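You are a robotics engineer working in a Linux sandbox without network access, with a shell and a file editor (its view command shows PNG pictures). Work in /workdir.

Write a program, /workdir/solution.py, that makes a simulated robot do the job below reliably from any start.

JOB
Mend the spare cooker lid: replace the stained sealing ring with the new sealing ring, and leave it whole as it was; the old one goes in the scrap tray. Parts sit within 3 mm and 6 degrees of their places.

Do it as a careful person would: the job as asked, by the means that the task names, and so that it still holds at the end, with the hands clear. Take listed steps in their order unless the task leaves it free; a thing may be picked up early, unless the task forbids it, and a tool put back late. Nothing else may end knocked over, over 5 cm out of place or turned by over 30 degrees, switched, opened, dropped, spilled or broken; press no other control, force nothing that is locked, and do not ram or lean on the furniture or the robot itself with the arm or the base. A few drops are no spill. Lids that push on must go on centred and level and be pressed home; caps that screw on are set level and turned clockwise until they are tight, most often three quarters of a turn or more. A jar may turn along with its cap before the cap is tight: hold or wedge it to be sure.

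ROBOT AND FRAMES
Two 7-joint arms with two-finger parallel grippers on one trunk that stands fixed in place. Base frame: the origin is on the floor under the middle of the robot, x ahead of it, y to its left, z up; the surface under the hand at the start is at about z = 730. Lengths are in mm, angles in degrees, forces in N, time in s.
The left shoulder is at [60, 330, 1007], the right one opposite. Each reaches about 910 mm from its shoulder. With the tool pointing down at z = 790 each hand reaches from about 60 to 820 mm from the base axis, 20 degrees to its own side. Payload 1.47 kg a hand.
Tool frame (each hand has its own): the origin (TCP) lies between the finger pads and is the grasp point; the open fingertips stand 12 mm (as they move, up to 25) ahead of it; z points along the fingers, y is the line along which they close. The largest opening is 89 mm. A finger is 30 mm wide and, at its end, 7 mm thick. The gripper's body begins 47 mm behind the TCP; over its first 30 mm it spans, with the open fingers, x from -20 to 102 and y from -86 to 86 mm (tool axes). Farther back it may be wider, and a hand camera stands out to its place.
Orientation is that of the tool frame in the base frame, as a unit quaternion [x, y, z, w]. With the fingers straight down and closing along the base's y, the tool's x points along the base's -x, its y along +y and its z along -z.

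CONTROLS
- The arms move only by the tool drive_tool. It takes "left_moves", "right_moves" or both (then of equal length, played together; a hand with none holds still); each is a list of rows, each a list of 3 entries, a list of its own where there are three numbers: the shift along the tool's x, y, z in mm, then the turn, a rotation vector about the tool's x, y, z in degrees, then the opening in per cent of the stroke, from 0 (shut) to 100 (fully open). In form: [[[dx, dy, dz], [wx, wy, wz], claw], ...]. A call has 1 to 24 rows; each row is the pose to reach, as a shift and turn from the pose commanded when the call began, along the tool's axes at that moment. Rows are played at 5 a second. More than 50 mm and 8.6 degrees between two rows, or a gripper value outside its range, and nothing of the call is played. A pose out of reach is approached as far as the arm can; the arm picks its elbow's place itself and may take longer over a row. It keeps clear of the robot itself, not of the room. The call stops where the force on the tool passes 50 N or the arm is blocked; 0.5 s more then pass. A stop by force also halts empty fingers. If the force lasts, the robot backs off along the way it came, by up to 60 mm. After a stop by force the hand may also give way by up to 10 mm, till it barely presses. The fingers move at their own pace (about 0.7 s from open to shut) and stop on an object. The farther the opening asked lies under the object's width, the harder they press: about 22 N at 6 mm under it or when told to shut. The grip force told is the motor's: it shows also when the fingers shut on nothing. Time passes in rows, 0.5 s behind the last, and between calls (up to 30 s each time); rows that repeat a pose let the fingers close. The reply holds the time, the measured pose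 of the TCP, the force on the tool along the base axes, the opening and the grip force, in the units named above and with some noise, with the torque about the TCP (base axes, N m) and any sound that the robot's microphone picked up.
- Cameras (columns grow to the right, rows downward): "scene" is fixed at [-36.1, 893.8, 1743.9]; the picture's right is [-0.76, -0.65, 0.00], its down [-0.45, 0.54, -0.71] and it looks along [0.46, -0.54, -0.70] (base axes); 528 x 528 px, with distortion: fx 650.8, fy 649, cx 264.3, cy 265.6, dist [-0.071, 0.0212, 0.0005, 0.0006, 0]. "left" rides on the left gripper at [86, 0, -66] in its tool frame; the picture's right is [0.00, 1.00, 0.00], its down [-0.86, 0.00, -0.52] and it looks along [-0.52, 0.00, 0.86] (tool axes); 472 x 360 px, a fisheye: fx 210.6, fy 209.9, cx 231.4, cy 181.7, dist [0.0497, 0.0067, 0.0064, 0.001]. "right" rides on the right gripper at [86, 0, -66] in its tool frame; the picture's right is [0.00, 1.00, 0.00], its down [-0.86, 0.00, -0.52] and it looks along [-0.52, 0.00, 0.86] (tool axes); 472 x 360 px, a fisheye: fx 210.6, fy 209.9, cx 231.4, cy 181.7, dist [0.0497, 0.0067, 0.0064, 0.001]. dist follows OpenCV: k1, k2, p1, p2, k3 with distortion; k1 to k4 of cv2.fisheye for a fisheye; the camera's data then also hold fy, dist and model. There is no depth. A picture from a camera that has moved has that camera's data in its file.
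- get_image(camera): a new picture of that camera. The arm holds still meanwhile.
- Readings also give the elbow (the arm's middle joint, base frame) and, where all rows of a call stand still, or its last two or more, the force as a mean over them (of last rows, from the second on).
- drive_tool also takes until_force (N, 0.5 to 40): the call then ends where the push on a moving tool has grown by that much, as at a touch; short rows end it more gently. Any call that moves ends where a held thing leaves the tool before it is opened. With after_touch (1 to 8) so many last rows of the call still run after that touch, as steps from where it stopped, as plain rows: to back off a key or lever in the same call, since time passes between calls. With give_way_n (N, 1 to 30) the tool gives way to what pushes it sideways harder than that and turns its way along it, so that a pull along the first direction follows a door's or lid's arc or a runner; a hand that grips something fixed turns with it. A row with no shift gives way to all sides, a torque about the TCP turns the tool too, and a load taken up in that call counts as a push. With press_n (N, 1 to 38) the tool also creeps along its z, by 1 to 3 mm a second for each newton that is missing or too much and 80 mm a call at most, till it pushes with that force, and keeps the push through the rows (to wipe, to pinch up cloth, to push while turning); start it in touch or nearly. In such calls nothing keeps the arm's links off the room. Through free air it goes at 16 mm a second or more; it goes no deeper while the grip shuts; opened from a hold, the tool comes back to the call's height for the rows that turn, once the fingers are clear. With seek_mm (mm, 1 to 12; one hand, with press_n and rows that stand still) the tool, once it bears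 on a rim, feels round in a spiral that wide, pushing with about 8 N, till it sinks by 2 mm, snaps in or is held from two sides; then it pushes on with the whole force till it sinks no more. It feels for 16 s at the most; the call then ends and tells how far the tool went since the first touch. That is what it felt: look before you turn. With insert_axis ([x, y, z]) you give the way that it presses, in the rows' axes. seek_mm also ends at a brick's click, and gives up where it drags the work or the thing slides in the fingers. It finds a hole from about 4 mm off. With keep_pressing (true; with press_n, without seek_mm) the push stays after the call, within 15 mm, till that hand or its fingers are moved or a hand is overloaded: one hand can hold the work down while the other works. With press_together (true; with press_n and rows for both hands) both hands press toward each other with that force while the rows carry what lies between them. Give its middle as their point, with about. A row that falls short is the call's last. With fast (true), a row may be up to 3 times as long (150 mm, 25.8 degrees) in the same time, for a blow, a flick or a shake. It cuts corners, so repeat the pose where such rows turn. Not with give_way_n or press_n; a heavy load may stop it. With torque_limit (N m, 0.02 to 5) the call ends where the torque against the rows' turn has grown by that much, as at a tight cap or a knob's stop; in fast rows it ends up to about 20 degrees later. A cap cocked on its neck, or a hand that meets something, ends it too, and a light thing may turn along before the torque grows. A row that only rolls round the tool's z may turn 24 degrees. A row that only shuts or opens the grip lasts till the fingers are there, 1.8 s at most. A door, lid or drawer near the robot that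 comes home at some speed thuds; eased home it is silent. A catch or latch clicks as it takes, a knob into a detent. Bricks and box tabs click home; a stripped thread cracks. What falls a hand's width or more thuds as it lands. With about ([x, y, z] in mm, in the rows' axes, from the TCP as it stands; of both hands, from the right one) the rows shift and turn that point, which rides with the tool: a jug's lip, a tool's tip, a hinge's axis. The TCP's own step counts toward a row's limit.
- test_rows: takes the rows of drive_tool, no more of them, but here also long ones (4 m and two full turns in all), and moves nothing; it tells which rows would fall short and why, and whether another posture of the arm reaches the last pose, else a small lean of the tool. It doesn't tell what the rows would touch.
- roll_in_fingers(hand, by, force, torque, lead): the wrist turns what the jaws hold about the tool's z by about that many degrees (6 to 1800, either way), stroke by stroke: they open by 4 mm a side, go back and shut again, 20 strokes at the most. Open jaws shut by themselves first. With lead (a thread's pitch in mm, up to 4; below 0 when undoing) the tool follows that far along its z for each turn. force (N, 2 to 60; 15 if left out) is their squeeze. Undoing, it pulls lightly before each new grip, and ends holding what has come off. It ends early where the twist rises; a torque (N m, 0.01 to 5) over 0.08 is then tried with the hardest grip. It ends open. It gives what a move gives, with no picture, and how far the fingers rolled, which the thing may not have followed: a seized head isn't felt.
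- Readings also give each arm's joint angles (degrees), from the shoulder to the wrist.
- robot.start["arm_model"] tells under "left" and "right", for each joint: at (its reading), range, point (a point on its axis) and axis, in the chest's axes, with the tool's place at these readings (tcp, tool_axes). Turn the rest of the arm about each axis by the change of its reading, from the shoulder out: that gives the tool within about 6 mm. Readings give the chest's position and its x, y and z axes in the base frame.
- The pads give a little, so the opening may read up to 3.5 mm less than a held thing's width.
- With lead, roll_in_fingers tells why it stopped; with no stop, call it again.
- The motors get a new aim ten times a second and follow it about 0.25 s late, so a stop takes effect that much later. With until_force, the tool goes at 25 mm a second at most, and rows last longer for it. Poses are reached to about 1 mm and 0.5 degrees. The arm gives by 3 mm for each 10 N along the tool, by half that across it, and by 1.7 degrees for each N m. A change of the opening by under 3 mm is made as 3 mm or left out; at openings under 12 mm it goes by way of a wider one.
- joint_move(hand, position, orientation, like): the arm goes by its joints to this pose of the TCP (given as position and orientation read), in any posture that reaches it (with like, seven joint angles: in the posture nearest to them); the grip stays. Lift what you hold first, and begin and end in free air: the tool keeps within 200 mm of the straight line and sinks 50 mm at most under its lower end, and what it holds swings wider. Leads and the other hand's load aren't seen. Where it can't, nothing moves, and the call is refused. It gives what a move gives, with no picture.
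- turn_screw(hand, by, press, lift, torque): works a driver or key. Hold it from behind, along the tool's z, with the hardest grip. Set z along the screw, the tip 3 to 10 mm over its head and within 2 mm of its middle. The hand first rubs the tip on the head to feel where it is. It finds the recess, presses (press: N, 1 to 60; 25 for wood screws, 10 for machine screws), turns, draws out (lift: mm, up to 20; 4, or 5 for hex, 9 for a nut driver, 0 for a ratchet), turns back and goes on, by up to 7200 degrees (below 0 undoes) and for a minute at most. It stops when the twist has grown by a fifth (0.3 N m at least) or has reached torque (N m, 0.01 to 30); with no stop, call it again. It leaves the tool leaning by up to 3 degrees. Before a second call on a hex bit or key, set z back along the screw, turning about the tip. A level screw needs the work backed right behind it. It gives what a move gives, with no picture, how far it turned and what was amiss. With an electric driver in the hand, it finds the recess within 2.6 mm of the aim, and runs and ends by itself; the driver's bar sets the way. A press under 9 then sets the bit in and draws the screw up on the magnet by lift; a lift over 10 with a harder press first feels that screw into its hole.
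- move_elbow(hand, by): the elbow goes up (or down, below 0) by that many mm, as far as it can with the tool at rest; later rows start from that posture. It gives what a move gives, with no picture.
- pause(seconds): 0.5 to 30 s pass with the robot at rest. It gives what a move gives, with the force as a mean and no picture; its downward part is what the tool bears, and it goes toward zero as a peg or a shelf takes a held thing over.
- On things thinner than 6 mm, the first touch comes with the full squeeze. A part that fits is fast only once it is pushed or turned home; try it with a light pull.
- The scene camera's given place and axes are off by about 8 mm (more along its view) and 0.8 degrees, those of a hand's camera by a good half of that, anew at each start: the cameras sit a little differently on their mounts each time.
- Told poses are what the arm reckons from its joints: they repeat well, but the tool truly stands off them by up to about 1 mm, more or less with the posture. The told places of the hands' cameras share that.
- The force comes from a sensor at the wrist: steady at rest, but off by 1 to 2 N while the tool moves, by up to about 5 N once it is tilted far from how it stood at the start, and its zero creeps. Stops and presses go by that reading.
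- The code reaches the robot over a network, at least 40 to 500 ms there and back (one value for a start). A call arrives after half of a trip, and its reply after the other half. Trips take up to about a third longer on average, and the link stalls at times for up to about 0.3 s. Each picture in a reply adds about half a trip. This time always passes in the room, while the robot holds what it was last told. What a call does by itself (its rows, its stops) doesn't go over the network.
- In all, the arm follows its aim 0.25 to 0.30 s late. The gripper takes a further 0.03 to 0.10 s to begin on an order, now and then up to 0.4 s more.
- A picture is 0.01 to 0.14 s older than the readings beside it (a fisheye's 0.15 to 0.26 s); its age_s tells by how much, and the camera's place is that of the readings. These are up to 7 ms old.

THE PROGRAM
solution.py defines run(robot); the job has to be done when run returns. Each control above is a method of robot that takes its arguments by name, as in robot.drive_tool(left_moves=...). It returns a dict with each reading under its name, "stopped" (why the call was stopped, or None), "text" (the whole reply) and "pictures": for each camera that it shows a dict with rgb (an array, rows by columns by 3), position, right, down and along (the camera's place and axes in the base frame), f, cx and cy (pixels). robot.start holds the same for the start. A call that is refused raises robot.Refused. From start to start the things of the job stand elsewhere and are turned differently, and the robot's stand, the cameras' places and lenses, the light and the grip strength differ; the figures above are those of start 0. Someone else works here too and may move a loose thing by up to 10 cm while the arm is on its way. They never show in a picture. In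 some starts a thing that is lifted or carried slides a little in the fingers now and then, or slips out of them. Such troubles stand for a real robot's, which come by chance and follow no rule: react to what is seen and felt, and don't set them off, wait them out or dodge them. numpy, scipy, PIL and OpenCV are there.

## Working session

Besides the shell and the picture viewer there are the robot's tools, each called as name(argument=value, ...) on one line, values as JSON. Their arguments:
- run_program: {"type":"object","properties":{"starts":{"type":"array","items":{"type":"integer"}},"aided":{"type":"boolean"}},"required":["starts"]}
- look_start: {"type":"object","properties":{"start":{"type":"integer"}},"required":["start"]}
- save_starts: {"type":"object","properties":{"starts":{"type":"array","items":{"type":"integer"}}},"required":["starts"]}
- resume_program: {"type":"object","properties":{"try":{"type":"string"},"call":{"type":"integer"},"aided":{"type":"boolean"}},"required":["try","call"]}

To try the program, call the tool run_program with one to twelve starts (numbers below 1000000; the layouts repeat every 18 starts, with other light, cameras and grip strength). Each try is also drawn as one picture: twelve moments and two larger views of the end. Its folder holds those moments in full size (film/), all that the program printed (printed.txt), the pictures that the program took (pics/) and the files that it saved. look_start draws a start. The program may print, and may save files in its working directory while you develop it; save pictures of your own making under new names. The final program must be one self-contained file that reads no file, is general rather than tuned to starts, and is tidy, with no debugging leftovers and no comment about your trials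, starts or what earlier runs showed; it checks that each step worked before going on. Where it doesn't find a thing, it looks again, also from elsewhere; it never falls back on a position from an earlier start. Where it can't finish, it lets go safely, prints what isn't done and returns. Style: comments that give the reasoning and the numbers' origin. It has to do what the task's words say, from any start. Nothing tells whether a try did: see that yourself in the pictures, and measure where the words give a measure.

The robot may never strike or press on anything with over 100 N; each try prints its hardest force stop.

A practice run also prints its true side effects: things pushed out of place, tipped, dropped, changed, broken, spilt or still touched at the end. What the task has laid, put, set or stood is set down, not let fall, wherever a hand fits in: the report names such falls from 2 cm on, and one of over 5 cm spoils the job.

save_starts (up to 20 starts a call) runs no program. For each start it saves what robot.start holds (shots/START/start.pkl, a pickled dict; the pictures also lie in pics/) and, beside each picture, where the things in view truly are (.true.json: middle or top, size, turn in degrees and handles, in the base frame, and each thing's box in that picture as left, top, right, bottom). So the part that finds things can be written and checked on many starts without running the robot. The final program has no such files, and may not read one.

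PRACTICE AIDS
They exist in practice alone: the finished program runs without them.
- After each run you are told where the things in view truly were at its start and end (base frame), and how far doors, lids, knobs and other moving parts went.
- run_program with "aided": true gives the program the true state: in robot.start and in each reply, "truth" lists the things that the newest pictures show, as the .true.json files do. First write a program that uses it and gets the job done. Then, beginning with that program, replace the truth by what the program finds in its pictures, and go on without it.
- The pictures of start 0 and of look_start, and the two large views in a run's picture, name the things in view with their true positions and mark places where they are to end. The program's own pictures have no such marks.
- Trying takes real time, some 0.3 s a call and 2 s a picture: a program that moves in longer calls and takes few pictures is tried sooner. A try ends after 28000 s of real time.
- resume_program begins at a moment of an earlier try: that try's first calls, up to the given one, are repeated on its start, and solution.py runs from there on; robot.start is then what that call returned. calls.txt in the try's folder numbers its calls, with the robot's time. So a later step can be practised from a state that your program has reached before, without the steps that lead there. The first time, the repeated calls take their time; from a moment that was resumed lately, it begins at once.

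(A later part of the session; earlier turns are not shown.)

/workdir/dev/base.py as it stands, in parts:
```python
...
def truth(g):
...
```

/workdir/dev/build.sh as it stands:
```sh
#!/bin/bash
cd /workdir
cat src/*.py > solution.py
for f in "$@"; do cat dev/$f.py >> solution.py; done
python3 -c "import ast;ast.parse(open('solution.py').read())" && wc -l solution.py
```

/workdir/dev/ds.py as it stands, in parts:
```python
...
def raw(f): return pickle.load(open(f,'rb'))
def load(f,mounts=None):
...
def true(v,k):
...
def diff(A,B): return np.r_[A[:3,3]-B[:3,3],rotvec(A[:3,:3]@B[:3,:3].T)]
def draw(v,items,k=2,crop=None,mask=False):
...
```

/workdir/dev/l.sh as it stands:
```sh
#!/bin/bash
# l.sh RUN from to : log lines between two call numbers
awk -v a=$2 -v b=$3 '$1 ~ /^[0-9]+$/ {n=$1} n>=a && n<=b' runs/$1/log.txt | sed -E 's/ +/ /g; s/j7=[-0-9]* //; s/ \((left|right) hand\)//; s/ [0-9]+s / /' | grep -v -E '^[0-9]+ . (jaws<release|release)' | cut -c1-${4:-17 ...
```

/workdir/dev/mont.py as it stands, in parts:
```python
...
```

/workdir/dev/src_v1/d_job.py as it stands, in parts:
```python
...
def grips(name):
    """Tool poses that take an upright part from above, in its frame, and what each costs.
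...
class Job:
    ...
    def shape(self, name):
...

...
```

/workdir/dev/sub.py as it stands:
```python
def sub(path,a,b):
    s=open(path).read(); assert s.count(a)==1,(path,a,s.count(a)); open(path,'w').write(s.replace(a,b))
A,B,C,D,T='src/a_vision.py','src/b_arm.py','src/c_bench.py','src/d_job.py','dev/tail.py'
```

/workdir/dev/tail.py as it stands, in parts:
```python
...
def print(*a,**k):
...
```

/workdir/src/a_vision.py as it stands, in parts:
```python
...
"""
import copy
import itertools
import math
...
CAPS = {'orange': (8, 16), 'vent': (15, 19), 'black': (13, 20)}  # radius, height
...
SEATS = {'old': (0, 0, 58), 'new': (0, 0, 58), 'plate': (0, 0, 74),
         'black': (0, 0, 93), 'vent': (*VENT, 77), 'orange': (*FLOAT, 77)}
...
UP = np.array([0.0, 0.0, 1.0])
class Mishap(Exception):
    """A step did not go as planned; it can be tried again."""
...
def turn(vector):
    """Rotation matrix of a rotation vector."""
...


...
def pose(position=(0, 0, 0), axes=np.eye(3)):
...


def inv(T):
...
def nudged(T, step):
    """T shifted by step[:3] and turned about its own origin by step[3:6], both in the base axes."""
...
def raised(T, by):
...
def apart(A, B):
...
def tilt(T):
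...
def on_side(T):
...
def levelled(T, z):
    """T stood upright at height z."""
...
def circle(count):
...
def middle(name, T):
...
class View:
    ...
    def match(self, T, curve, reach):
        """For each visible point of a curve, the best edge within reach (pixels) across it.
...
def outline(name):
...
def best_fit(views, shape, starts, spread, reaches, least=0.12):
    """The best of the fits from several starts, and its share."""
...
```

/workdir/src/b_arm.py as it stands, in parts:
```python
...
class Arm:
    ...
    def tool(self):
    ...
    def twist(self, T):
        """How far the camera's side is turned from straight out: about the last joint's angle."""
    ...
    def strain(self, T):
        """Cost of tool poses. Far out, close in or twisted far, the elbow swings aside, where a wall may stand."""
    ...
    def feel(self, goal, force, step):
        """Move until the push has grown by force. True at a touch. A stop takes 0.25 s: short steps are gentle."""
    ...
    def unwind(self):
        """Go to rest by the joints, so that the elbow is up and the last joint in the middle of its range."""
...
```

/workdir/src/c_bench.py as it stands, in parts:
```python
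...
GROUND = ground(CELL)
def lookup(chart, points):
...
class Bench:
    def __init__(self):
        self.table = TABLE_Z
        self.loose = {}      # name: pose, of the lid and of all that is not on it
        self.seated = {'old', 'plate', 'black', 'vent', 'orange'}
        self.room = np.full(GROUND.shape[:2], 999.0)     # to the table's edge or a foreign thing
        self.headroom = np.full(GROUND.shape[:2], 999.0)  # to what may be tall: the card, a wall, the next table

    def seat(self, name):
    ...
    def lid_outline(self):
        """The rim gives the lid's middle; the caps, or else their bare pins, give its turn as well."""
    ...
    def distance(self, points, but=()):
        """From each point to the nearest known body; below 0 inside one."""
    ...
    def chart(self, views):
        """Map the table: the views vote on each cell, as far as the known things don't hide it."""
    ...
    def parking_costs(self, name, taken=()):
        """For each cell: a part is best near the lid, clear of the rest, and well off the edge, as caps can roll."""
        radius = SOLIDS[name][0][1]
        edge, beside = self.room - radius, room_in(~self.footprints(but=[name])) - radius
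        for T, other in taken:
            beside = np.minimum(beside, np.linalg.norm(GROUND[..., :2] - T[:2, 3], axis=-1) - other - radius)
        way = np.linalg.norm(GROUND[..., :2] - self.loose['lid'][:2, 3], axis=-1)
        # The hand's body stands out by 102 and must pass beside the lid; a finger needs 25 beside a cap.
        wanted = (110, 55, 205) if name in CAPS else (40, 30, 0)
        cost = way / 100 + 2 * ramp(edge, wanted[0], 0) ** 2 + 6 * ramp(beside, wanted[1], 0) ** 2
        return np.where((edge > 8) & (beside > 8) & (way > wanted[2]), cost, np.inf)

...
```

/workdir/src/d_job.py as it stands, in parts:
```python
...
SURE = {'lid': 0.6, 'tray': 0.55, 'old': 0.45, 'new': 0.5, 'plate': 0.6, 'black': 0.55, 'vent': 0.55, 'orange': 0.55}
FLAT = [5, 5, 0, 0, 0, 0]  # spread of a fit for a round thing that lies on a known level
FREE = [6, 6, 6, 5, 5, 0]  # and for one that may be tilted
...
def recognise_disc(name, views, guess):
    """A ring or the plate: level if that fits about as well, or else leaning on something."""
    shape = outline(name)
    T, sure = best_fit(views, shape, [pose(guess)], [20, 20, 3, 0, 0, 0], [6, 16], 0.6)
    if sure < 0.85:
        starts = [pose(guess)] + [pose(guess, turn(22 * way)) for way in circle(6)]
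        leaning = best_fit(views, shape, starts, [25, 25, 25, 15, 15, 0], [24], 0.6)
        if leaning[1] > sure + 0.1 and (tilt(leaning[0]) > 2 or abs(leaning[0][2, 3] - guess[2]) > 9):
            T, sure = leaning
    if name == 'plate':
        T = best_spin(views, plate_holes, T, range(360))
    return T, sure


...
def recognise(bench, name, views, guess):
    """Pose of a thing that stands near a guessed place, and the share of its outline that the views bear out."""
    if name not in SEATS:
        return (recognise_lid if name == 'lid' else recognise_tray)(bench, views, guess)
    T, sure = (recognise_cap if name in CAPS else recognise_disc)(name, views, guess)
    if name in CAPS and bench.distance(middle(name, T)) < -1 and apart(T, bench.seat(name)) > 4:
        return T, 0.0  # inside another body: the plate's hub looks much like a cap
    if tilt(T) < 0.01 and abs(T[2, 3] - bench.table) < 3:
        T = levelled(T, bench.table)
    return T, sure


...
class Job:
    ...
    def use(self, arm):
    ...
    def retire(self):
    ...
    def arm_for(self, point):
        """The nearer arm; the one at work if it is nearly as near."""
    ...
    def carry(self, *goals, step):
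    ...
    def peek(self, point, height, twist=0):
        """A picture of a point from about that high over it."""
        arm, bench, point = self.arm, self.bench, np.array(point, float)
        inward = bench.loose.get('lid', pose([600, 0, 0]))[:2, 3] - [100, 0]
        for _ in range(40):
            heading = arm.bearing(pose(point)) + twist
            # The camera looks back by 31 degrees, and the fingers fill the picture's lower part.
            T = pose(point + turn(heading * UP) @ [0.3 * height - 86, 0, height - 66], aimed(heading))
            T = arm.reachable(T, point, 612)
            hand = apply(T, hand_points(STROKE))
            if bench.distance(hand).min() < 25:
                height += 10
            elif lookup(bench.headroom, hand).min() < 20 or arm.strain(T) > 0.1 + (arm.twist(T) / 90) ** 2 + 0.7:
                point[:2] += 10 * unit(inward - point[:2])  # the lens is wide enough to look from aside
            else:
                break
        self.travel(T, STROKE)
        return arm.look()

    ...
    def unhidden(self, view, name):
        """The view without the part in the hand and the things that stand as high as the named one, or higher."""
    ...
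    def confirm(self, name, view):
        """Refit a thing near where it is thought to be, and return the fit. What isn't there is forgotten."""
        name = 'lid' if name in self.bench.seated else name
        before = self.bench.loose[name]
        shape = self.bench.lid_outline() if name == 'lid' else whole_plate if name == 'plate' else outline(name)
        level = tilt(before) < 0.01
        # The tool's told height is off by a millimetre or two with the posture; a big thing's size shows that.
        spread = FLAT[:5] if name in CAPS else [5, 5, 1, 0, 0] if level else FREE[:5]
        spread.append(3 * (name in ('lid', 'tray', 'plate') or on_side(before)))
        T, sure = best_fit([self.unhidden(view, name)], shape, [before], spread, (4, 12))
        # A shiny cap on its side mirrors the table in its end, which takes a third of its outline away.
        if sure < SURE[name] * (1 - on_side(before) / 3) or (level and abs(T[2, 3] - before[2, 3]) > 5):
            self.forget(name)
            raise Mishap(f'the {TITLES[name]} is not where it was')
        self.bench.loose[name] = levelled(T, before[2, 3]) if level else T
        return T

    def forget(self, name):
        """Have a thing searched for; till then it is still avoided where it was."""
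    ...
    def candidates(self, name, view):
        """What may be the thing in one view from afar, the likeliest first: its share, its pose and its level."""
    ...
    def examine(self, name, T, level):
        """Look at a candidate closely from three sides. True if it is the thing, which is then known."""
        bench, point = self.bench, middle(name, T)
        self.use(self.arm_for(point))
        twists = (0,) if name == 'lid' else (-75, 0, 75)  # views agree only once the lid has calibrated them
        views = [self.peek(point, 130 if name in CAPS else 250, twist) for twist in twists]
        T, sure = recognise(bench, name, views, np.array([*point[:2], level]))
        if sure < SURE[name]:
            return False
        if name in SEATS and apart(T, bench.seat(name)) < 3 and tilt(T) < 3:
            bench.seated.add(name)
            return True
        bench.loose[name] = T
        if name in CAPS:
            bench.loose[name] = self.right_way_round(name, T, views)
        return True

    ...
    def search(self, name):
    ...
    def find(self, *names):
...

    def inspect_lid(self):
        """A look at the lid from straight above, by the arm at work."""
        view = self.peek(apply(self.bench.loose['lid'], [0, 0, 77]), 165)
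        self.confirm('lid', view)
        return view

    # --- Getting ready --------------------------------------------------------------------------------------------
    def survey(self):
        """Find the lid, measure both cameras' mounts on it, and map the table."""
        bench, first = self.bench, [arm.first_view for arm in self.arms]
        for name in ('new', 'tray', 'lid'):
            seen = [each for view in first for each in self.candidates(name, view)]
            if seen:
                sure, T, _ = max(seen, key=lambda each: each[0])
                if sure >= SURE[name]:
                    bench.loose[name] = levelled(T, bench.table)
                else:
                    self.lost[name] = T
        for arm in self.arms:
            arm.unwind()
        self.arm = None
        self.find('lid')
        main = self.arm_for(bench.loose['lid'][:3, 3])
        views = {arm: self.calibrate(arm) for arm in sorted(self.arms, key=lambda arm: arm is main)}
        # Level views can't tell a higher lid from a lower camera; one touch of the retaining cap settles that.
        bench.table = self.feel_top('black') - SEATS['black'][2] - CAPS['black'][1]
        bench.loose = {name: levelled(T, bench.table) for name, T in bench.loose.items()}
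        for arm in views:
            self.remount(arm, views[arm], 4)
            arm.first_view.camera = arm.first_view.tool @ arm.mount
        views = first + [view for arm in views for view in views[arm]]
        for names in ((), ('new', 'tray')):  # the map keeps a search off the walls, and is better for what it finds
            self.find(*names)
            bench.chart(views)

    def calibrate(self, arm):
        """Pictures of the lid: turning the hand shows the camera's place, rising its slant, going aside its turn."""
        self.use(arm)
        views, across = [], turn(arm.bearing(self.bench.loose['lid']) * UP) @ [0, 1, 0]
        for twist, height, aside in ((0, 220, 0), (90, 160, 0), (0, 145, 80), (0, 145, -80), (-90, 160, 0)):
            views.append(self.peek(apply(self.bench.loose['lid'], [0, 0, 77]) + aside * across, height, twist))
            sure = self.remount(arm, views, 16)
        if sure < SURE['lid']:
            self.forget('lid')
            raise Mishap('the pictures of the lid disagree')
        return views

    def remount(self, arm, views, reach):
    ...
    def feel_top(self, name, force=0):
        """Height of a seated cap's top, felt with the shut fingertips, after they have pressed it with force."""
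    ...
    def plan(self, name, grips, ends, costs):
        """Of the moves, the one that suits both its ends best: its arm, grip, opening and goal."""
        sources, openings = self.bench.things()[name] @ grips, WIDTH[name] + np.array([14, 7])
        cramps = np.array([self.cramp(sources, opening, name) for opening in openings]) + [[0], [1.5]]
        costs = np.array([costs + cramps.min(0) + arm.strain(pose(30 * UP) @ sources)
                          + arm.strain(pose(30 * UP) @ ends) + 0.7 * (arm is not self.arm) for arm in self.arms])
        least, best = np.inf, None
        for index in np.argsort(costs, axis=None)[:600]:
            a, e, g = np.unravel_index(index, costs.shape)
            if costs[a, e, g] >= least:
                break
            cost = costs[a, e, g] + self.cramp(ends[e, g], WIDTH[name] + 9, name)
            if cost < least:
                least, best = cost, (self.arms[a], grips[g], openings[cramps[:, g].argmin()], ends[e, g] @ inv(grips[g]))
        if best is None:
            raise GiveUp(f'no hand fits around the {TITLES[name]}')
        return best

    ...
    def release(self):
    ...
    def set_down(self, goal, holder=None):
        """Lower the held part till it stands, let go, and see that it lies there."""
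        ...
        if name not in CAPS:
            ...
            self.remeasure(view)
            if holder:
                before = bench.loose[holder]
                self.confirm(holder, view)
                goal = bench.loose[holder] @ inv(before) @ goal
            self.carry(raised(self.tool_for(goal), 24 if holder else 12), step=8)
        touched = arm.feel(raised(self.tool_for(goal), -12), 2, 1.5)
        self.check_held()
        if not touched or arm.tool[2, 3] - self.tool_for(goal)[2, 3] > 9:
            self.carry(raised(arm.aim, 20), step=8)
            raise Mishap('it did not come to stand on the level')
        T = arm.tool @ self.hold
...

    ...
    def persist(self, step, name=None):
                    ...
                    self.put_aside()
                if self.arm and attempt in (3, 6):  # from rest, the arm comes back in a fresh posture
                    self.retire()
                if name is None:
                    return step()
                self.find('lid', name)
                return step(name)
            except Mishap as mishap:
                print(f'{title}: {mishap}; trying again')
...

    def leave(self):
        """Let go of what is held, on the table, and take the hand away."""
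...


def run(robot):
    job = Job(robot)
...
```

```bash
cd /workdir && grep -c 'seek<' runs/025_*/log.txt; dev/l.sh 025_start14 308 324 175 | sed -E 's/ey=[-0-9]* sp=[0-9]* //'; dev/l.sh 025_start5 277 286 175 | sed -E 's/ey=[-0-9]* sp=[0-9]* //'; grep -h proud runs/025_*/log.txt | awk '{print $2,$4}' | tr '\n' ' '
```

```text
runs/025_start14/log.txt:1
runs/025_start16/log.txt:0
runs/025_start3/log.txt:0
runs/025_start5/log.txt:1
runs/025_start8/log.txt:0
runs/025_start9/log.txt:0
308 r hop<travel p=379.5,103.5,792.2 f=0.3,0.1,0.4 w=30.0 t=0 
309 pic take<fit_on<put_on 
 confirm orange q=1.00 err=0.5,-0.2,0.1 dyaw=-0.9 tilt=0.0/0
310 r take<fit_on p=380.1,103.9,781.9 f=0.2,0.2,0.4 w=30.0 t=0 
311 r feel<take p=380.6,104.5,760.3 f=0.1,0.0,0.2 w=30.0 t=0 
312 r jaws<take p=380.5,104.6,760.2 f=0.0,0.0,0.2 w=14.0 t=0 orange:380,105,739/-89/0
313 r take<fit_on p=380.6,104.2,772.1 f=0.2,0.0,0.2 w=14.0 t=0 orange:380,105,751/-89/0
314 pic take<fit_on<put_on 
 hold orange True q=0.79 -0.0,0.0,30.1 err=0.7,-0.8,-1.0 dyaw=-0.8 tilt=0.0/0
315 r hop<travel p=586.2,-66.0,865.0 f=0.2,0.2,0.0 w=14.0 t=0 orange:586,-66,843/-89/0
316 pic fit_on<put_on orange:586,-66,844/-89/0 
 hold orange True q=0.63 -0.7,0.0,30.1 err=0.0,-0.7,-1.1 dyaw=-0.8 tilt=0.4/0
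 confirm lid q=0.85 err=0.2,-0.8,0.0 dyaw=0.4 tilt=0.0/0
 pin q=0.86 0.0,-0.1,0.0
317 r fit_on<put_on p=590.1,-49.9,852.0 f=0.2,0.0,0.4 w=15.6 t=0 orange:590,-50,830/-89/0
318 r feel<fit_on p=589.9,-49.6,845.5 f=-0.1,-0.2,0.7 w=15.6 t=0 row 8: TOUCH orange:590,-49,824/-89/0
319 r feel<push p=589.6,-50.0,845.0 f=-0.7,-0.6,0.1 w=15.6 t=0 row 5: TOUCH orange:590,-50,823/-89/0
320 r seek<fit_on p=591.3,-51.8,836.9 f=-0.3,0.2,0.6 w=15.6 t=0 row 2: it sank and bears again, or is held from two sides the right tool went since the first to
321 r feel<push p=591.2,-51.8,836.8 f=0.5,0.4,0.9 w=15.6 t=1 row 12: TOUCH orange:592,-51,815/-86/0
322 r jaws<withdraw p=592.5,-51.6,836.5 f=0.1,0.3,0.3 w=24.8 t=0 
323 r withdraw<release p=591.8,-52.1,850.3 f=0.0,0.1,-0.1 w=24.8 t=1 
324 r withdraw<release p=592.1,-51.7,870.7 f=0.4,0.0,0.3 w=24.8 t=0 
277 pic take<fit_on<put_on 
 hold orange True q=1.00 -0.8,0.0,29.5 err=-1.0,-0.2,-1.6 dyaw=-0.8 tilt=0.0/0
278 r hop<travel p=583.4,-63.9,865.9 f=0.0,-0.8,-0.2 w=13.9 t=0 orange:584,-65,846/-89/0
279 pic fit_on<put_on 
 hold orange True q=0.72 -1.3,0.0,29.5 err=-1.0,-0.1,-1.6 dyaw=-0.8 tilt=0.1/0
 confirm lid q=0.91 err=-1.0,-0.1,-0.8 dyaw=0.6 tilt=0.0/0
 pin q=0.86 0.1,-0.1,0.0
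280 r fit_on<put_on p=589.3,-48.1,850.0 f=-0.1,-1.0,-0.1 w=15.6 t=0 orange:590,-49,830/-89/0
281 r feel<fit_on p=589.4,-48.0,844.3 f=-0.2,-1.3,0.0 w=15.6 t=0 row 6: TOUCH orange:590,-49,824/-89/0
282 r feel<push p=588.7,-48.6,843.6 f=-0.7,-0.9,0.0 w=15.6 t=0 row 7: TOUCH orange:589,-49,824/-89/0
283 r seek<fit_on p=588.5,-48.3,835.3 f=1.0,-0.5,-1.0 w=15.6 t=0 row 2: it sank and bears again, or is held from two sides the right tool went since the first to
284 r feel<push p=588.3,-48.4,835.2 f=0.8,-0.5,0.2 w=15.6 t=1 row 13: TOUCH new:548,-10,796/21/0 orange:589,-49,816/-88/0
285 r jaws<withdraw p=588.3,-48.4,835.2 f=0.0,-1.0,-0.2 w=25.7 t=1 orange:589,-49,815/-88/0
286 r withdraw<release p=587.6,-48.2,849.5 f=-0.1,-1.1,-0.4 w=25.7 t=0 
black proud=0.10 vent proud=0.10 orange proud=0.10 black proud=-0.00 vent proud=0.10 orange proud=-0.20 black proud=0.00 vent proud=0.10 orange proud=0.10 black proud=0.20 vent proud=0.30 orange proud=0.20 black proud=-0.20 vent proud=-0.00 orange proud=0.00 black proud=-0.00 vent proud=0.00 orange proud=-0.10 
```

```bash
cd /workdir && cat > dev/moved.py <<'E'
import re,glob,sys,math
for r in sorted(sum((glob.glob(a) for a in sys.argv[1:]),[])):
    try: L=open(r+'/log.txt').read().split('\n')
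    except OSError: continue
    last={}; tool=None; prev=None; plan=''
    for l in L:
        if l.startswith('   plan'): plan=l.split()[1]
        m=re.search(r' p=([-\d.]+),([-\d.]+),([-\d.]+).* w=([\d.]+)',l)
        if m: prev=tool; tool=[float(x) for x in m.groups()]
        for k,x,y,z in re.findall(r' (\w+):(-?\d+),(-?\d+),(-?\d+)/',l):
            p=(int(x),int(y),int(z))
            if k in last and math.dist(p,last[k])>25 and abs(p[2]-last[k][2])<2 and p[2]<790 and tool and (tool[2]-p[2]>45 or math.dist(p[:2],tool[:2])>110):
                print(r[5:],' '.join(l.split()[:4])[:34],k,last[k],'->',p,'plan',plan,'tool',[round(a) for a in prev[:3]],[round(a) for a in tool])
            last[k]=p
E
python3 dev/moved.py 'runs/01[0-9]*' 'runs/02[015]*'
```

```text
020_start3 61 119s l withdraw<release new (590, 336, 738) -> (616, 371, 738) plan vent tool [715, 211, 773] [715, 210, 792, 39]
```

```bash
cd /workdir && cat > dev/moved.py <<'E'
import re,glob,sys,math
for r in sorted(sum((glob.glob(a) for a in sys.argv[1:]),[])):
    try: L=open(r+'/log.txt').read().split('\n')
    except OSError: continue
    last={}; plan=''; tool=None
    for l in L:
        if l.startswith('   plan'): plan=l.split()[1]
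        m=re.search(r' p=([-\d.]+),([-\d.]+),([-\d.]+)',l)
        if m: tool=[round(float(x)) for x in m.groups()]
        for k,x,y,z in re.findall(r'(\w+):(-?\d+),(-?\d+),(-?\d+)/',l):
            p=(int(x),int(y),int(z))
            if k in last and math.dist(p,last[k])>15 and abs(p[2]-last[k][2])<2 and p[2]<=741:
                print(r[5:],' '.join(l.split()[:4])[:34],k,last[k][:2],'->',p[:2],'plan',plan,'tool',tool)
            last[k]=p
E
python3 dev/moved.py 'runs/01[0-9]*' 'runs/02[015]*'
```

```text
010_start14 150 [194.4] r p=[250.1, black (251, 120) -> (269, 189) plan  tool None
010_start17 150 [202.1] l p=[349.2, black (350, -39) -> (395, -6) plan  tool None
010_start9 132 [208.3] r p=[305.4, plate (306, -30) -> (276, -85) plan  tool None
020_start3 61 119s l withdraw<release new (590, 336) -> (616, 371) plan vent tool [715, 210, 792]
```

```bash
cd /workdir && for p in "025_start8 black" "025_start14 vent"; do set -- $p; grep -E "$2:|! conf" runs/$1/log.txt | sed -E 's/ +/ /g; s/f=.* sp=[0-9]*//' | cut -c1-120 | sed -n 4,14p; echo; done; cat runs/01[89]*/printed.txt runs/020*/printed.txt | sort | uniq -c | sort -rn
```

```text
74 145s r hop<travel p=468.9,-219.7,775.8  black:469,-220,757/-90/0
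75 148s r feel<set_down p=469.9,-219.3,759.2  row 14 (right hand): TOUCH black:470,-220,740/-90/0
 ! confirm ('black',) the retaining cap is not where it was q=0.47
189 354s r jaws<take p=470.0,-219.8,759.6  black:470,-220,740/-89/0
190 355s r take<fit_on p=469.8,-219.4,772.0  black:470,-220,753/-89/0
192 360s r hop<travel p=586.2,-69.5,886.2  black:587,-70,867/-90/0
193 pic fit_on<put_on black:586,-70,867/-90/0 
194 362s r fit_on<put_on p=598.1,-60.1,870.2  black:598,-60,851/-89/0
195 366s r feel<fit_on p=598.2,-59.6,854.3  row 16 (right hand): TOUCH black:599,-60,835/-89/0
196 369s r feel<push p=598.6,-59.7,852.9  row 14 (right hand): TOUCH heard: snap black:599,-60,833/-89/0

58 123s r hop<travel p=624.4,-204.1,776.6  vent:625,-206,756/-150/0
59 126s r feel<set_down p=624.2,-203.8,759.8  row 13 (right hand): TOUCH vent:625,-205,740/-150/0
60 127s r jaws<withdraw p=624.2,-203.7,759.8  vent:625,-205,739/-150/0
 ! confirm ('vent',) the vent shield is not where it was q=0.53
278 534s r jaws<take p=618.6,-207.4,763.2  vent:625,-205,740/-150/0
279 536s r take<fit_on p=619.0,-207.3,775.6  vent:625,-205,752/-150/0
281 542s r hop<travel p=527.8,37.5,867.0  vent:534,40,843/-150/0
283 547s r hop<travel p=338.1,7.9,779.1  vent:344,10,756/-150/0
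284 550s r feel<set_down p=337.5,7.8,763.0  row 13 (right hand): TOUCH vent:344,10,740/-150/0
285 551s r jaws<withdraw p=337.5,7.8,763.0  vent:344,10,739/-150/0
293 563s r jaws<take p=343.6,10.6,759.7  vent:343,10,740/-150/0

     15 The lid has its new ring and is whole again; the stained ring is in the scrap tray.
      6 stained ring: the lid is not where it was; trying again
      2 stained ring: it did not come to stand on the level; trying again
      2 new ring: the new ring is not where it was; trying again
      2 new ring: it is not in the hand; trying again
      2 Stopped, as the lid is nowhere to be seen. Not done: find the lid, take off the float valve cap, take off the vent shield, take off the retaining cap, take off the liner plate, scrap the stained ring, put on the new ring, put on the liner plate, put on the retaining cap, put on the vent shield, put on the float valve cap, look the lid over
      1 vent shield: the lid is not where it was; trying again
      1 stained ring: the stained ring is not where it was; trying again
      1 float valve cap: it is not in the hand; trying again
      1 Traceback (most recent call last):
      1 KeyError: 'lid'
      1   File "solution.py", line 740, in free_spot
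      1   File "solution.py", line 730, in parking_costs
      1   File "solution.py", line 1407, in run
      1   File "solution.py", line 1380, in persist
      1   File "solution.py", line 1274, in put_aside
      1   File "solution.py", line 1269, in parking
      1   File "<frozen runpy>", line 88, in _run_code
      1   File "<frozen runpy>", line 203, in _run_module_as_main
      1     ~~~~~~~~~~~~~~^^
      1     ~~~~~~~~~~~^^^^^^^^^^^^
      1     way = np.linalg.norm(GROUND[..., :2] - self.loose['lid'][:2, 3], axis=-1)
      1     self.put_aside()
      1     kept = [(bench.free_spot('plate', arm), 94)] if name != 'plate' and 'plate' in bench.seated else []
      1     job.persist(step, name)
      1     cost = self.parking_costs(name, taken) + arm.strain(tools) - (arm.twist(tools) / 100) ** 2
      1     T, goals = self.arm.aim @ self.hold, self.parking(self.held)
      1            ~~~~~~~~~~~~~~~~~~^^^^^^^^^^^^^
      1              ~~~~~~~~~~~~~~~^^^^^^^^^^^^^^
      1                                          ~~~~~~~~~~~~^^^^^^^^^^^
      1                                            ~~~~~~~~~~^^^^^^^
```

```bash
cd /workdir && cat > dev/t27.py <<'E'
exec(open('dev/ds.py').read())
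ims=[]
for run in sys.argv[1:]:
    L=open(f'runs/{run}/log.txt').read().split('\n')
    for i,l in enumerate(L):
        if l.startswith('   ! confirm'):
            k=l.split("'")[1]; n=int([x for x in L[:i] if ' pic ' in x][-1].split()[0]); v=load(glob.glob(f'runs/{run}/{n:03d}_*.pkl')[0])
            b=Bench(); b.table=v.d['table']; b.seated=v.d['seated']; b.loose={a:T for a,T in v.d['things'].items() if a not in b.seated}
            k='lid' if k in b.seated else k; T=b.loose[k]; sh=b.lid_outline() if k=='lid' else outline(k)
            class J: bench=b; held=v.d['held']; hold=v.d['hold']
            u=Job.unhidden(J,v,k); r=best_fit([u],sh,[T],[5,5,0,0,0,0],(4,12)); print(run,n,k,l[-7:],r[1],diff(r[0],T)[:3],diff(T,true(v,k))[:3] if k in v.truth else '')
            ims.append(np.vstack([draw(u,it,k=3,crop=(middle(k,T),80),mask=bool(it)) if k in CAPS else cv2.resize(draw(u,it,k=2,mask=bool(it)),(480,480)) for it in ([],[(sh,r[0])])]))
cv2.imwrite('/tmp/a.png',cv2.cvtColor(np.hstack(ims[:4]),cv2.COLOR_RGB2BGR))
E
python3 dev/t27.py 025_start8 025_start14
```

```text
025_start8 173 black  q=0.47 0.4704369546473026 [2.32 0.67 0.  ] [-0.11  0.4   0.2 ]
025_start14 63 vent  q=0.53 0.5260607526254129 [ 0.67 -0.42  0.  ] [-0.06 -0.03  0.8 ]
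```

View /tmp/a.png

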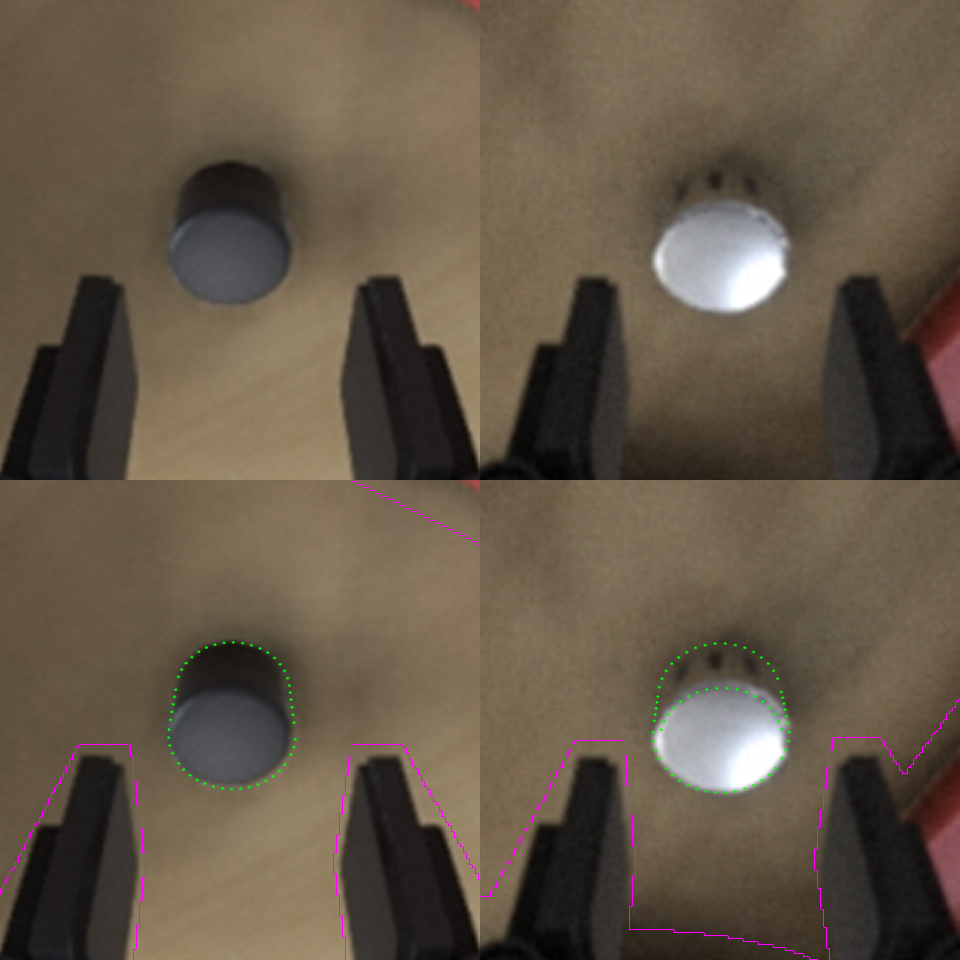

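```bash
cd /workdir && dev/l.sh 025_start8 171 192 130 | grep -v -E 'hop<|^[0-9]+ pic' | head -30; grep mount runs/025_start8/log.txt | tail -2; cat > dev/t28.py <<'E'
exec(open('dev/ds.py').read())
Z={k:[] for k in CAPS}
for f in sorted(glob.glob('runs/025_*/*.pkl')+glob.glob('runs/020_*/*.pkl')):
    if not ('take' in f or 'set_down' in f): continue
    d=raw(f)
    if d['held']: continue
    for k in CAPS:
        if k in d['things'] and k not in d['seated'] and np.linalg.norm(d['things'][k][:3,3]-d['p'])<75:
            v=load(f); T=d['things'][k]; a=best_fit([v],outline(k),[T],FLAT,(4,12)); b=best_fit([v],outline(k),[T],[5,5,2,0,0,0],(4,12))
            Z[k].append((a[1],b[1],b[0][2,3]-T[2,3],*diff(a[0],true(v,k))[:2],*diff(b[0],true(v,k))[:2]))
            if a[1]<.6: print(f,k,np.array(Z[k][-1]))
for k in Z: z=np.array(Z[k]); print(k,len(z),'min',z.min(0)[:3],'mean',z.mean(0),'sd',z.std(0))
E
python3 dev/t28.py
```

```text
 confirm lid q=0.89 err=1.0,0.7,-0.0 dyaw=-0.6 tilt=0.0/0
 seated plate True q=0.65 -0.3,-0.4,0.0
 plan black left twist=14>-5 lean=4 open=40 to=600,-59,823
 ! confirm ('black',) the retaining cap is not where it was q=0.47
>> retaining cap: the retaining cap is not where it was; trying again
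176 l unwind<retire p=349.9,330.0,1217.2 f=0.4,0.4,-0.1 w=88.7 t=0 ey=327 sp=3 J=[-1.2, -28.0, 0.6, 101.1, 0.6, 106.9, -15.6]
 recognise black 1 q=0.99 err=-0.0,1.0,0.2 dyaw=0.0 tilt=0.0/0
 recognise black 1 q=0.37 err=6.6,-158.3,3.2 dyaw=17.8 tilt=90.0/0
 recognise black 1 q=0.46 err=93.3,-51.1,3.2 dyaw=22.3 tilt=90.0/0
 recognise black 1 q=0.40 err=49.9,-69.5,3.2 dyaw=19.5 tilt=90.0/0
 recognise black 3 q=0.73 err=-0.0,0.5,0.2 dyaw=0.0 tilt=0.0/0
 hollow -0.02
 plan black right twist=25>13 lean=0 open=40 to=600,-59,823
 confirm black q=0.72 err=-0.1,0.5,0.2 dyaw=0.0 tilt=0.0/0
187 r take<fit_on p=469.9,-219.6,781.6 f=-0.1,0.0,-0.3 w=40.0 t=0 ey=-312 sp=10 
188 r feel<take p=470.1,-219.8,759.6 f=-0.1,0.0,0.1 w=40.0 t=0 ey=-311 sp=14 
189 r jaws<take p=470.0,-219.8,759.6 f=-0.1,-0.1,0.1 w=25.6 t=0 ey=-311 sp=14 black:470,-220,740/-89/0
190 r take<fit_on p=469.8,-219.4,772.0 f=0.0,-0.1,-0.1 w=25.6 t=0 ey=-312 sp=13 black:470,-220,753/-89/0
 hold black True q=0.88 0.4,0.0,29.4 err=0.1,0.8,-0.4 dyaw=-1.0 tilt=0.0/0
   mount q=0.86 86.5,-1.1,-56.7 err=1.3,0.8,0.2 dyaw=-0.0 tilt=0.0/0
   mount q=0.88 84.9,-2.3,-70.0 err=-0.4,0.3,0.2 dyaw=0.3 tilt=0.0/0
runs/025_start14/063_set_down_take_off.pkl vent [ 0.53  0.55 -0.57  0.61 -0.44  0.33 -0.07]
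runs/025_start14/275_take_fit_on.pkl vent [ 0.59  0.58 -0.42  1.47  0.5  -0.47 -0.8 ]
runs/025_start8/173_take_fit_on.pkl black [ 0.45  0.75 -2.63  2.23  1.17  1.44  2.33]
orange 24 min [ 0.88  0.92 -1.38] mean [ 0.97  0.98 -0.87  0.38  0.08  0.04 -0.24] sd [0.04 0.03 0.31 0.74 0.39 0.73 0.52]
vent 26 min [ 0.53  0.55 -2.1 ] mean [ 0.74  0.75 -0.39  0.55  0.12  0.25  0.05] sd [0.07 0.07 0.61 0.69 0.42 0.62 0.52]
black 25 min [ 0.45  0.75 -2.8 ] mean [ 0.84  0.9  -1.57  0.39 -0.21 -0.38 -0.29] sd [0.11 0.07 0.74 0.72 0.53 0.91 0.87]
```

```bash
cd /workdir && python3 - <<'E'
import re,glob,collections
R=collections.defaultdict(list)
for f in glob.glob('runs/02[0-5]*/log.txt'):
    for l in open(f):
        m=re.match(r'   recognise (\w+) 3 q=([\d.]+) err=([-\d.]+),([-\d.]+),([-\d.]+) .*tilt=([\d.]+)',l)
        if m: R[m[1],'true' if abs(float(m[3]))+abs(float(m[4]))<9 else 'false','stand' if float(m[6])<1 else 'other'].append(float(m[2]))
for k in sorted(R): v=sorted(R[k]); print(k,len(v),v[:5] if k[1]=='true' else v[-5:])
E
```

```text
('black', 'false', 'other') 18 [0.23, 0.24, 0.24, 0.24, 0.27]
('black', 'true', 'other') 11 [0.46, 0.59, 0.61, 0.62, 0.65]
('black', 'true', 'stand') 13 [0.62, 0.73, 0.76, 0.77, 0.8]
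('new', 'true', 'stand') 4 [0.77, 0.88, 0.89, 0.92]
('old', 'true', 'other') 2 [0.75, 0.78]
('old', 'true', 'stand') 1 [0.72]
('orange', 'false', 'other') 1 [0.01]
('orange', 'false', 'stand') 1 [0.0]
('orange', 'true', 'other') 29 [0.42, 0.58, 0.68, 0.71, 0.73]
('orange', 'true', 'stand') 30 [0.81, 0.81, 0.83, 0.83, 0.83]
('plate', 'true', 'other') 7 [0.5, 0.51, 0.52, 0.88, 0.92]
('plate', 'true', 'stand') 2 [1.0, 1.0]
('vent', 'false', 'other') 27 [0.4, 0.42, 0.53, 0.54, 0.57]
('vent', 'false', 'stand') 2 [0.0, 0.0]
('vent', 'true', 'other') 10 [0.52, 0.57, 0.58, 0.62, 0.63]
('vent', 'true', 'stand') 18 [0.61, 0.61, 0.62, 0.64, 0.64]
```

```bash
cd /workdir && grep -n -E 'recognise (plate|old|new) 3' runs/02[0-5]*/log.txt | sed -E 's/ +/ /g' | cut -c6-130; grep -E 'recognise|!|plan|confirm|hold|>>' runs/025_start5/log.txt | sed -n '/DROPPED (.old/,/plan new/p' | cut -c1-110
```

```text
020_start3/log.txt:177: recognise new 3 q=0.88 err=0.4,0.0,-0.1 dyaw=-135.0 tilt=0.0/0
020_start6/log.txt:178: recognise new 3 q=0.92 err=0.9,-0.5,0.1 dyaw=-39.0 tilt=0.0/0
025_start14/log.txt:177: recognise old 3 q=0.72 err=0.1,-0.1,-0.9 dyaw=1.0 tilt=0.0/0
025_start14/log.txt:236: recognise new 3 q=0.77 err=-1.0,0.2,-1.1 dyaw=-149.0 tilt=0.0/1
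025_start14/log.txt:323: recognise plate 3 q=0.88 err=-0.3,-0.2,-0.4 dyaw=-3.0 tilt=26.6/26
025_start16/log.txt:143: recognise plate 3 q=0.99 err=-0.4,0.0,0.1 dyaw=-1.2 tilt=24.5/24
025_start16/log.txt:252: recognise plate 3 q=1.00 err=0.2,0.1,1.0 dyaw=0.0 tilt=0.0/0
025_start3/log.txt:221: recognise plate 3 q=0.95 err=-0.4,0.0,-0.2 dyaw=-2.5 tilt=25.3/25
025_start5/log.txt:143: recognise plate 3 q=0.50 err=5.3,2.8,-0.7 dyaw=6.5 tilt=12.9/18
025_start5/log.txt:150: recognise plate 3 q=0.51 err=6.2,2.5,-0.2 dyaw=7.1 tilt=12.5/18
025_start5/log.txt:166: recognise plate 3 q=0.52 err=6.0,2.7,-0.7 dyaw=7.2 tilt=12.4/18
025_start5/log.txt:173: recognise plate 3 q=0.92 err=-1.4,-0.0,-0.9 dyaw=-0.8 tilt=18.5/18
025_start5/log.txt:221: recognise old 3 q=0.78 err=-1.3,0.7,-1.5 dyaw=-44.2 tilt=19.9/20
025_start8/log.txt:186: recognise new 3 q=0.89 err=0.7,0.4,0.2 dyaw=-83.0 tilt=0.0/0
025_start9/log.txt:144: recognise plate 3 q=1.00 err=0.5,0.7,1.6 dyaw=-1.0 tilt=0.0/0
025_start9/log.txt:173: recognise old 3 q=0.75 err=1.2,-0.6,-0.5 dyaw=1.6 tilt=9.5/9
>> DROPPED ('old', False) 604,-244,898
>> stained ring: it is not in the hand; trying again
   recognise old 1 q=0.36 err=-54.4,492.1,-100.4 dyaw=-44.1 tilt=13.8/20
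   recognise old 1 q=0.77 err=-1.3,0.9,-1.3 dyaw=-48.5 tilt=19.8/20
   recognise old 1 q=0.33 err=-48.9,470.3,-60.8 dyaw=-42.7 tilt=16.4/20
   recognise old 1 q=0.77 err=-1.3,0.9,-1.4 dyaw=-45.0 tilt=19.8/20
   recognise old 1 q=0.77 err=-1.3,0.9,-1.4 dyaw=-47.8 tilt=19.8/20
   recognise old 3 q=0.78 err=-1.3,0.7,-1.5 dyaw=-44.2 tilt=19.9/20
   plan old right twist=-51>53 lean=0 open=26 to=635,-328,733
   confirm old q=0.73 err=-1.3,1.5,-0.9 dyaw=-44.2 tilt=20.1/20
   hold old True q=0.76 -0.6,-93.6,35.5 err=-1.5,1.6,-0.7 dyaw=-44.4 tilt=20.1/20
   hold old True q=0.74 -0.4,-93.7,35.6 err=-0.7,0.6,-0.9 dyaw=-44.2 tilt=0.2/1
   confirm tray q=0.82 err=0.5,-11.8,-0.7 dyaw=90.4 tilt=0.0/0
>> stained ring: it did not come to stand on the level; trying again
   hold old True q=0.67 -0.4,-93.5,35.7 err=-1.6,-0.1,-0.9 dyaw=-43.9 tilt=0.7/0
   confirm old q=0.55 err=-1.0,-0.5,-1.4 dyaw=-44.5 tilt=0.0/0
   plan old right twist=-38>45 lean=0 open=26 to=634,-330,733
   confirm old q=0.54 err=-1.4,-0.3,-1.4 dyaw=-44.5 tilt=0.0/0
   hold old True q=0.65 0.8,-93.8,34.8 err=-1.6,0.4,-1.2 dyaw=-43.5 tilt=0.8/0
   hold old True q=0.74 0.7,-93.8,35.1 err=-1.3,0.9,-0.6 dyaw=-43.5 tilt=0.8/1
   confirm tray q=0.96 err=1.0,-1.7,-1.0 dyaw=90.3 tilt=0.0/0
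   confirm old q=0.71 err=-1.4,1.0,-1.1 dyaw=-43.9 tilt=0.0/0
   plan new left twist=-15>14 lean=0 open=26 to=548,-10,787
```

```bash
cd /workdir && python3 - <<'E'
exec(open('dev/sub.py').read())
sub(D,'''        starts = [pose(guess)] + [pose(guess, turn(22 * way)) for way in circle(6)]
        leaning = best_fit(views, shape, starts, [25, 25, 25, 15, 15, 0], [24], 0.6)
''','''        leaning = pose(guess), 0
        for angle, reach in ((22, 24), (8, 12)):  # the second round frees a fit that has caught on a wrong edge
            starts = [nudged(leaning[0], np.r_[0, 0, 0, angle * way]) for way in (0 * UP, *circle(6))]
            leaning = best_fit(views, shape, starts, [25, 25, 25, 15, 15, 0], [reach], 0.6)
''')
sub(D,"if name in CAPS and bench.distance(middle(name, T)) < -1 and apart(T, bench.seat(name)) > 4:","if name in CAPS and bench.distance(middle(name, T)) < 2 and apart(T, bench.seat(name)) > 4:")
sub(D,"return T, 0.0  # inside another body: the plate's hub looks much like a cap","return T, 0.0  # inside another body: the plate's hub or a piece of a ring looks much like a cap")
sub(D,'''        # A shiny cap on its side mirrors the table in its end, which takes a third of its outline away.
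        if sure < SURE[name] * (1 - on_side(before) / 3) or''','''        if sure < (FAINT if name in CAPS else SURE[name]) or''')
sub(D,'''        if sure < SURE[name]:
            return False
        if name in SEATS and apart''','''        if sure < (FAINT if name in CAPS and tilt(T) < 1 and T[2, 3] < bench.table + 1 else SURE[name]):
            return False
        if name in SEATS and apart''')
sub(D,'''FLAT = [5, 5''','''FAINT = 0.38  # will do for a cap on the bare table, which a shiny one mirrors in a third of its outline
FLAT = [5, 5''')
sub(D,'''            self.carry(raised(arm.aim, 20), step=8)
            raise Mishap('it did not come to stand on the level')''','''            if holder:
                self.forget(holder)
            else:
                bench.blocked.append((goal, 0))
            self.carry(raised(arm.aim, 20), step=8)
            raise Mishap('it did not come to stand on the level')''')
sub(C,'''        self.room = np.full(GROUND.shape[:2], 999.0)     # to''','''        self.blocked = []    # pose and radius of places where a part, in being parked, met something
        self.room = np.full(GROUND.shape[:2], 999.0)      # to''')
sub(C,"        for T, other in taken:","        for T, other in (*taken, *self.blocked):")
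s=open(D).read(); a=s.index("    def survey(self):"); b=s.index("    def calibrate(self, arm):")
s=s[:a]+'''    def survey(self):
        """Find the lid, measure both cameras' mounts on it, and map the table."""
        bench = self.bench
        self.spot('lid')
        for arm in self.arms:
            arm.unwind()
        self.arm = None
        self.find('lid')
        main = self.arm_for(bench.loose['lid'][:3, 3])
        views = {arm: self.calibrate(arm) for arm in sorted(self.arms, key=lambda arm: arm is main)}
        # Level views can't tell a higher lid from a lower camera; one touch of the retaining cap settles that.
        bench.table = self.feel_top('black') - SEATS['black'][2] - CAPS['black'][1]
        bench.loose['lid'] = levelled(bench.loose['lid'], bench.table)
        for arm in views:
            self.remount(arm, views[arm], 4)
            arm.first_view.camera = arm.first_view.tool @ arm.mount
        self.spot('new')
        self.spot('tray')
        for names in ((), ('new', 'tray')):  # the map keeps a search off the walls, and is better for what it finds
            self.find(*names)
            bench.chart([view for arm in views for view in (arm.first_view, *views[arm])])

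    def spot(self, name):
        """Take a thing's place from the pictures of the start, or at least a hint where to search for it."""
        seen = [each for arm in self.arms for each in self.candidates(name, arm.first_view)]
        if seen and name not in self.bench.loose:
            sure, T, _ = max(seen, key=lambda each: each[0])
            known = self.bench.loose if sure >= SURE[name] else self.lost
            known[name] = levelled(T, self.bench.table)

'''+s[b:]
open(D,'w').write(s)
sub(D,'''    def inspect_lid(self):''','''    def take_stock(self):
        """See that all loose things lie where they did, as one may have been moved into the way."""
        for name, T in list(self.bench.loose.items()):
            self.use(self.arm_for(T[:3, 3]))
            with contextlib.suppress(Mishap):
                self.confirm(name, self.peek(middle(name, T), 200))
        self.find('lid', *self.lost)
        self.retire()  # from rest, the arm comes back in a fresh posture

    def inspect_lid(self):''')
sub(D,'''                if self.arm and attempt in (3, 6):  # from rest, the arm comes back in a fresh posture
                    self.retire()
                if name is None:
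                    return step()
''','''                if name is None:
                    return step()
                if attempt in (3, 6):
                    self.take_stock()
''')
sub(A,'import copy\n','import contextlib\nimport copy\n')
sub(D,'''            elif lookup(bench.headroom, hand).min() < 20 or arm.strain(T) > 0.1 + (arm.twist(T) / 90) ** 2 + 0.7:''','''            elif lookup(bench.headroom, hand).min() < 20 or arm.strain(T) > 0.8 + (twist / 90) ** 2:''')
s=open(D).read(); a=s.index("    def leave(self):")
s=s[:a]+'''    def let_go(self):
        """Lower the held part onto whatever is under it, and open the fingers."""
        if self.arm.feel(raised(self.arm.aim, self.bench.table - self.arm.aim[2, 3]), 2, 1.5):
            self.release()

    def leave(self):
        """Put down what is held, on the table if that works, and take the empty hand away."""
        for action in (self.put_aside, self.let_go, self.retire):
            if self.arm and bool(self.held) != (action == self.retire):
                try:
                    action()
                except (Mishap, GiveUp) as trouble:
                    print('While leaving off:', trouble)


'''+s[s.index("def run(robot):"):]
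open(D,'w').write(s)
sub(D,'''                least, best = cost, (self.arms[a], grips[g], openings[cramps[:, g].argmin()], ends[e, g] @ inv(grips[g]))''','''                least = cost
                best = self.arms[a], grips[g], openings[cramps[:, g].argmin()], ends[e, g] @ inv(grips[g])''')
E
cat > dev/t26.py <<'E'
exec(open('dev/ds.py').read())
L=open('runs/025_start5/log.txt').read().split('\n')
for i,l in enumerate(L):
    if 'recognise plate 3' in l:
        ns=[int(x.split()[0]) for x in L[:i] if ' pic ' in x][-3:]; vs=[load(glob.glob(f'runs/025_start5/{n:03d}_*')[0]) for n in ns]; c=np.array(vs[0].truth['plate'][0],float)
        print([round(recognise_disc('plate',vs,np.array([*c[:2]+d,730+z]))[1],2) for z in (0,35,70) for d in ([0,0],[8,3],[-5,6])])
E
python3 dev/t26.py; dev/build.sh tail; awk 'length>120{print FILENAME": "FNR}' src/*.py
```

```text
[0.92, 0.92, 0.92, 0.92, 0.91, 0.92, 0.92, 0.5, 0.92]
[0.91, 0.5, 0.91, 0.91, 0.49, 0.5, 0.5, 0.5, 0.91]
[0.91, 0.91, 0.92, 0.91, 0.92, 0.92, 0.52, 0.91, 0.93]
[0.5, 0.52, 0.51, 0.51, 0.51, 0.92, 0.92, 0.51, 0.92]
1607 solution.py
```

```bash
cd /workdir && cat > dev/t26.py <<'E'
exec(open('dev/ds.py').read())
L=open('runs/025_start5/log.txt').read().split('\n')
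def rec(views,guess,rounds):
    shape=outline('plate'); best=pose(guess),0
    for shift,angle,reach in rounds:
        starts=[nudged(best[0],np.r_[shift*way,angle*way]) for way in (0*UP,*circle(6))]
        best=best_fit(views,shape,starts,[25,25,25,15,15,0],reach,0.6)
    return best[1]
for i,l in enumerate(L):
    if 'recognise plate 3' in l:
        ns=[int(x.split()[0]) for x in L[:i] if ' pic ' in x][-3:]; vs=[load(glob.glob(f'runs/025_start5/{n:03d}_*')[0]) for n in ns]; c=np.array(vs[0].truth['plate'][0],float)
        for R in ([(0,22,[24]),(8,0,[6])],[(0,22,[24]),(12,0,[12])],[(0,22,[24]),(0,10,[6,24])]):
            print([round(rec(vs,np.array([*c[:2]+d,730+z]),R),1) for z in (0,35,70) for d in ([0,0],[8,3],[-5,6])],end=' ')
        print()
E
python3 dev/t26.py
```

```text
[0.9, 0.9, 0.9, 0.9, 0.9, 0.9, 0.9, 0.9, 0.9] [0.9, 0.9, 0.9, 0.9, 0.9, 0.9, 0.9, 0.9, 0.9] [0.9, 0.9, 0.9, 0.9, 0.9, 0.9, 0.9, 0.9, 0.9] 
[0.9, 0.9, 0.9, 0.9, 0.9, 0.9, 0.9, 0.9, 0.9] [0.9, 0.9, 0.9, 0.9, 0.9, 0.9, 0.9, 0.9, 0.9] [0.9, 0.9, 0.9, 0.9, 0.9, 0.9, 0.9, 0.9, 0.9] 
[0.9, 0.9, 0.9, 0.9, 0.9, 0.9, 0.9, 0.9, 0.9] [0.9, 0.9, 0.9, 0.9, 0.9, 0.9, 0.9, 0.9, 0.9] [0.9, 0.9, 0.9, 0.9, 0.9, 0.9, 0.9, 0.9, 0.9] 
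[0.9, 0.9, 0.9, 0.9, 0.9, 0.9, 0.9, 0.9, 0.9] [0.9, 0.9, 0.9, 0.9, 0.9, 0.9, 0.9, 0.9, 0.9] [0.9, 0.5, 0.9, 0.5, 0.5, 0.9, 0.9, 0.5, 0.9] 
```

```bash
cd /workdir && python3 - <<'E'
exec(open('dev/sub.py').read())
sub(D,'''        for angle, reach in ((22, 24), (8, 12)):  # the second round frees a fit that has caught on a wrong edge
            starts = [nudged(leaning[0], np.r_[0, 0, 0, angle * way]) for way in (0 * UP, *circle(6))]''','''        for shift, angle, reach in ((0, 22, 24), (9, 0, 6)):  # the second round frees a fit caught on a wrong edge
            starts = [nudged(leaning[0], np.r_[shift * way, angle * way]) for way in (0 * UP, *circle(6))]''')
E
dev/build.sh tail; cp -r src dev/src_v4
cat > dev/end.py <<'E'
# end state and notable events of aided harness runs
import re,glob,sys,math
for r in sorted(sum((glob.glob('runs/'+a) for a in sys.argv[1:]),[])):
    s=open(r+'/log.txt').read(); ev=[l.strip()[3:] for l in s.split('\n') if l.startswith('>>') and 'The lid has' not in l]
    q={}
    for m in re.finditer(r'   (confirm|hold|seated) (\w+) (?:True |False )?q=([\d.]+)',s): k=m[1][0]+m[2][:3]; q[k]=min(q.get(k,1),float(m[3]))
    ey=[int(x) for x in re.findall(r'ey=(-?\d+)',s)]
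    print(r[5:],'ok' if 'The lid has' in s else 'FAIL','seek',s.count('seek<'),'ey',min(ey),max(ey),'proud',max(map(float,re.findall(r'proud=([-\d.]+)',s)),default=0),'low',{k:v for k,v in q.items() if v<.6},'snaps',s.count('snap'),'thud' if 'thud' in s else '')
E
```

```text
1607 solution.py
```

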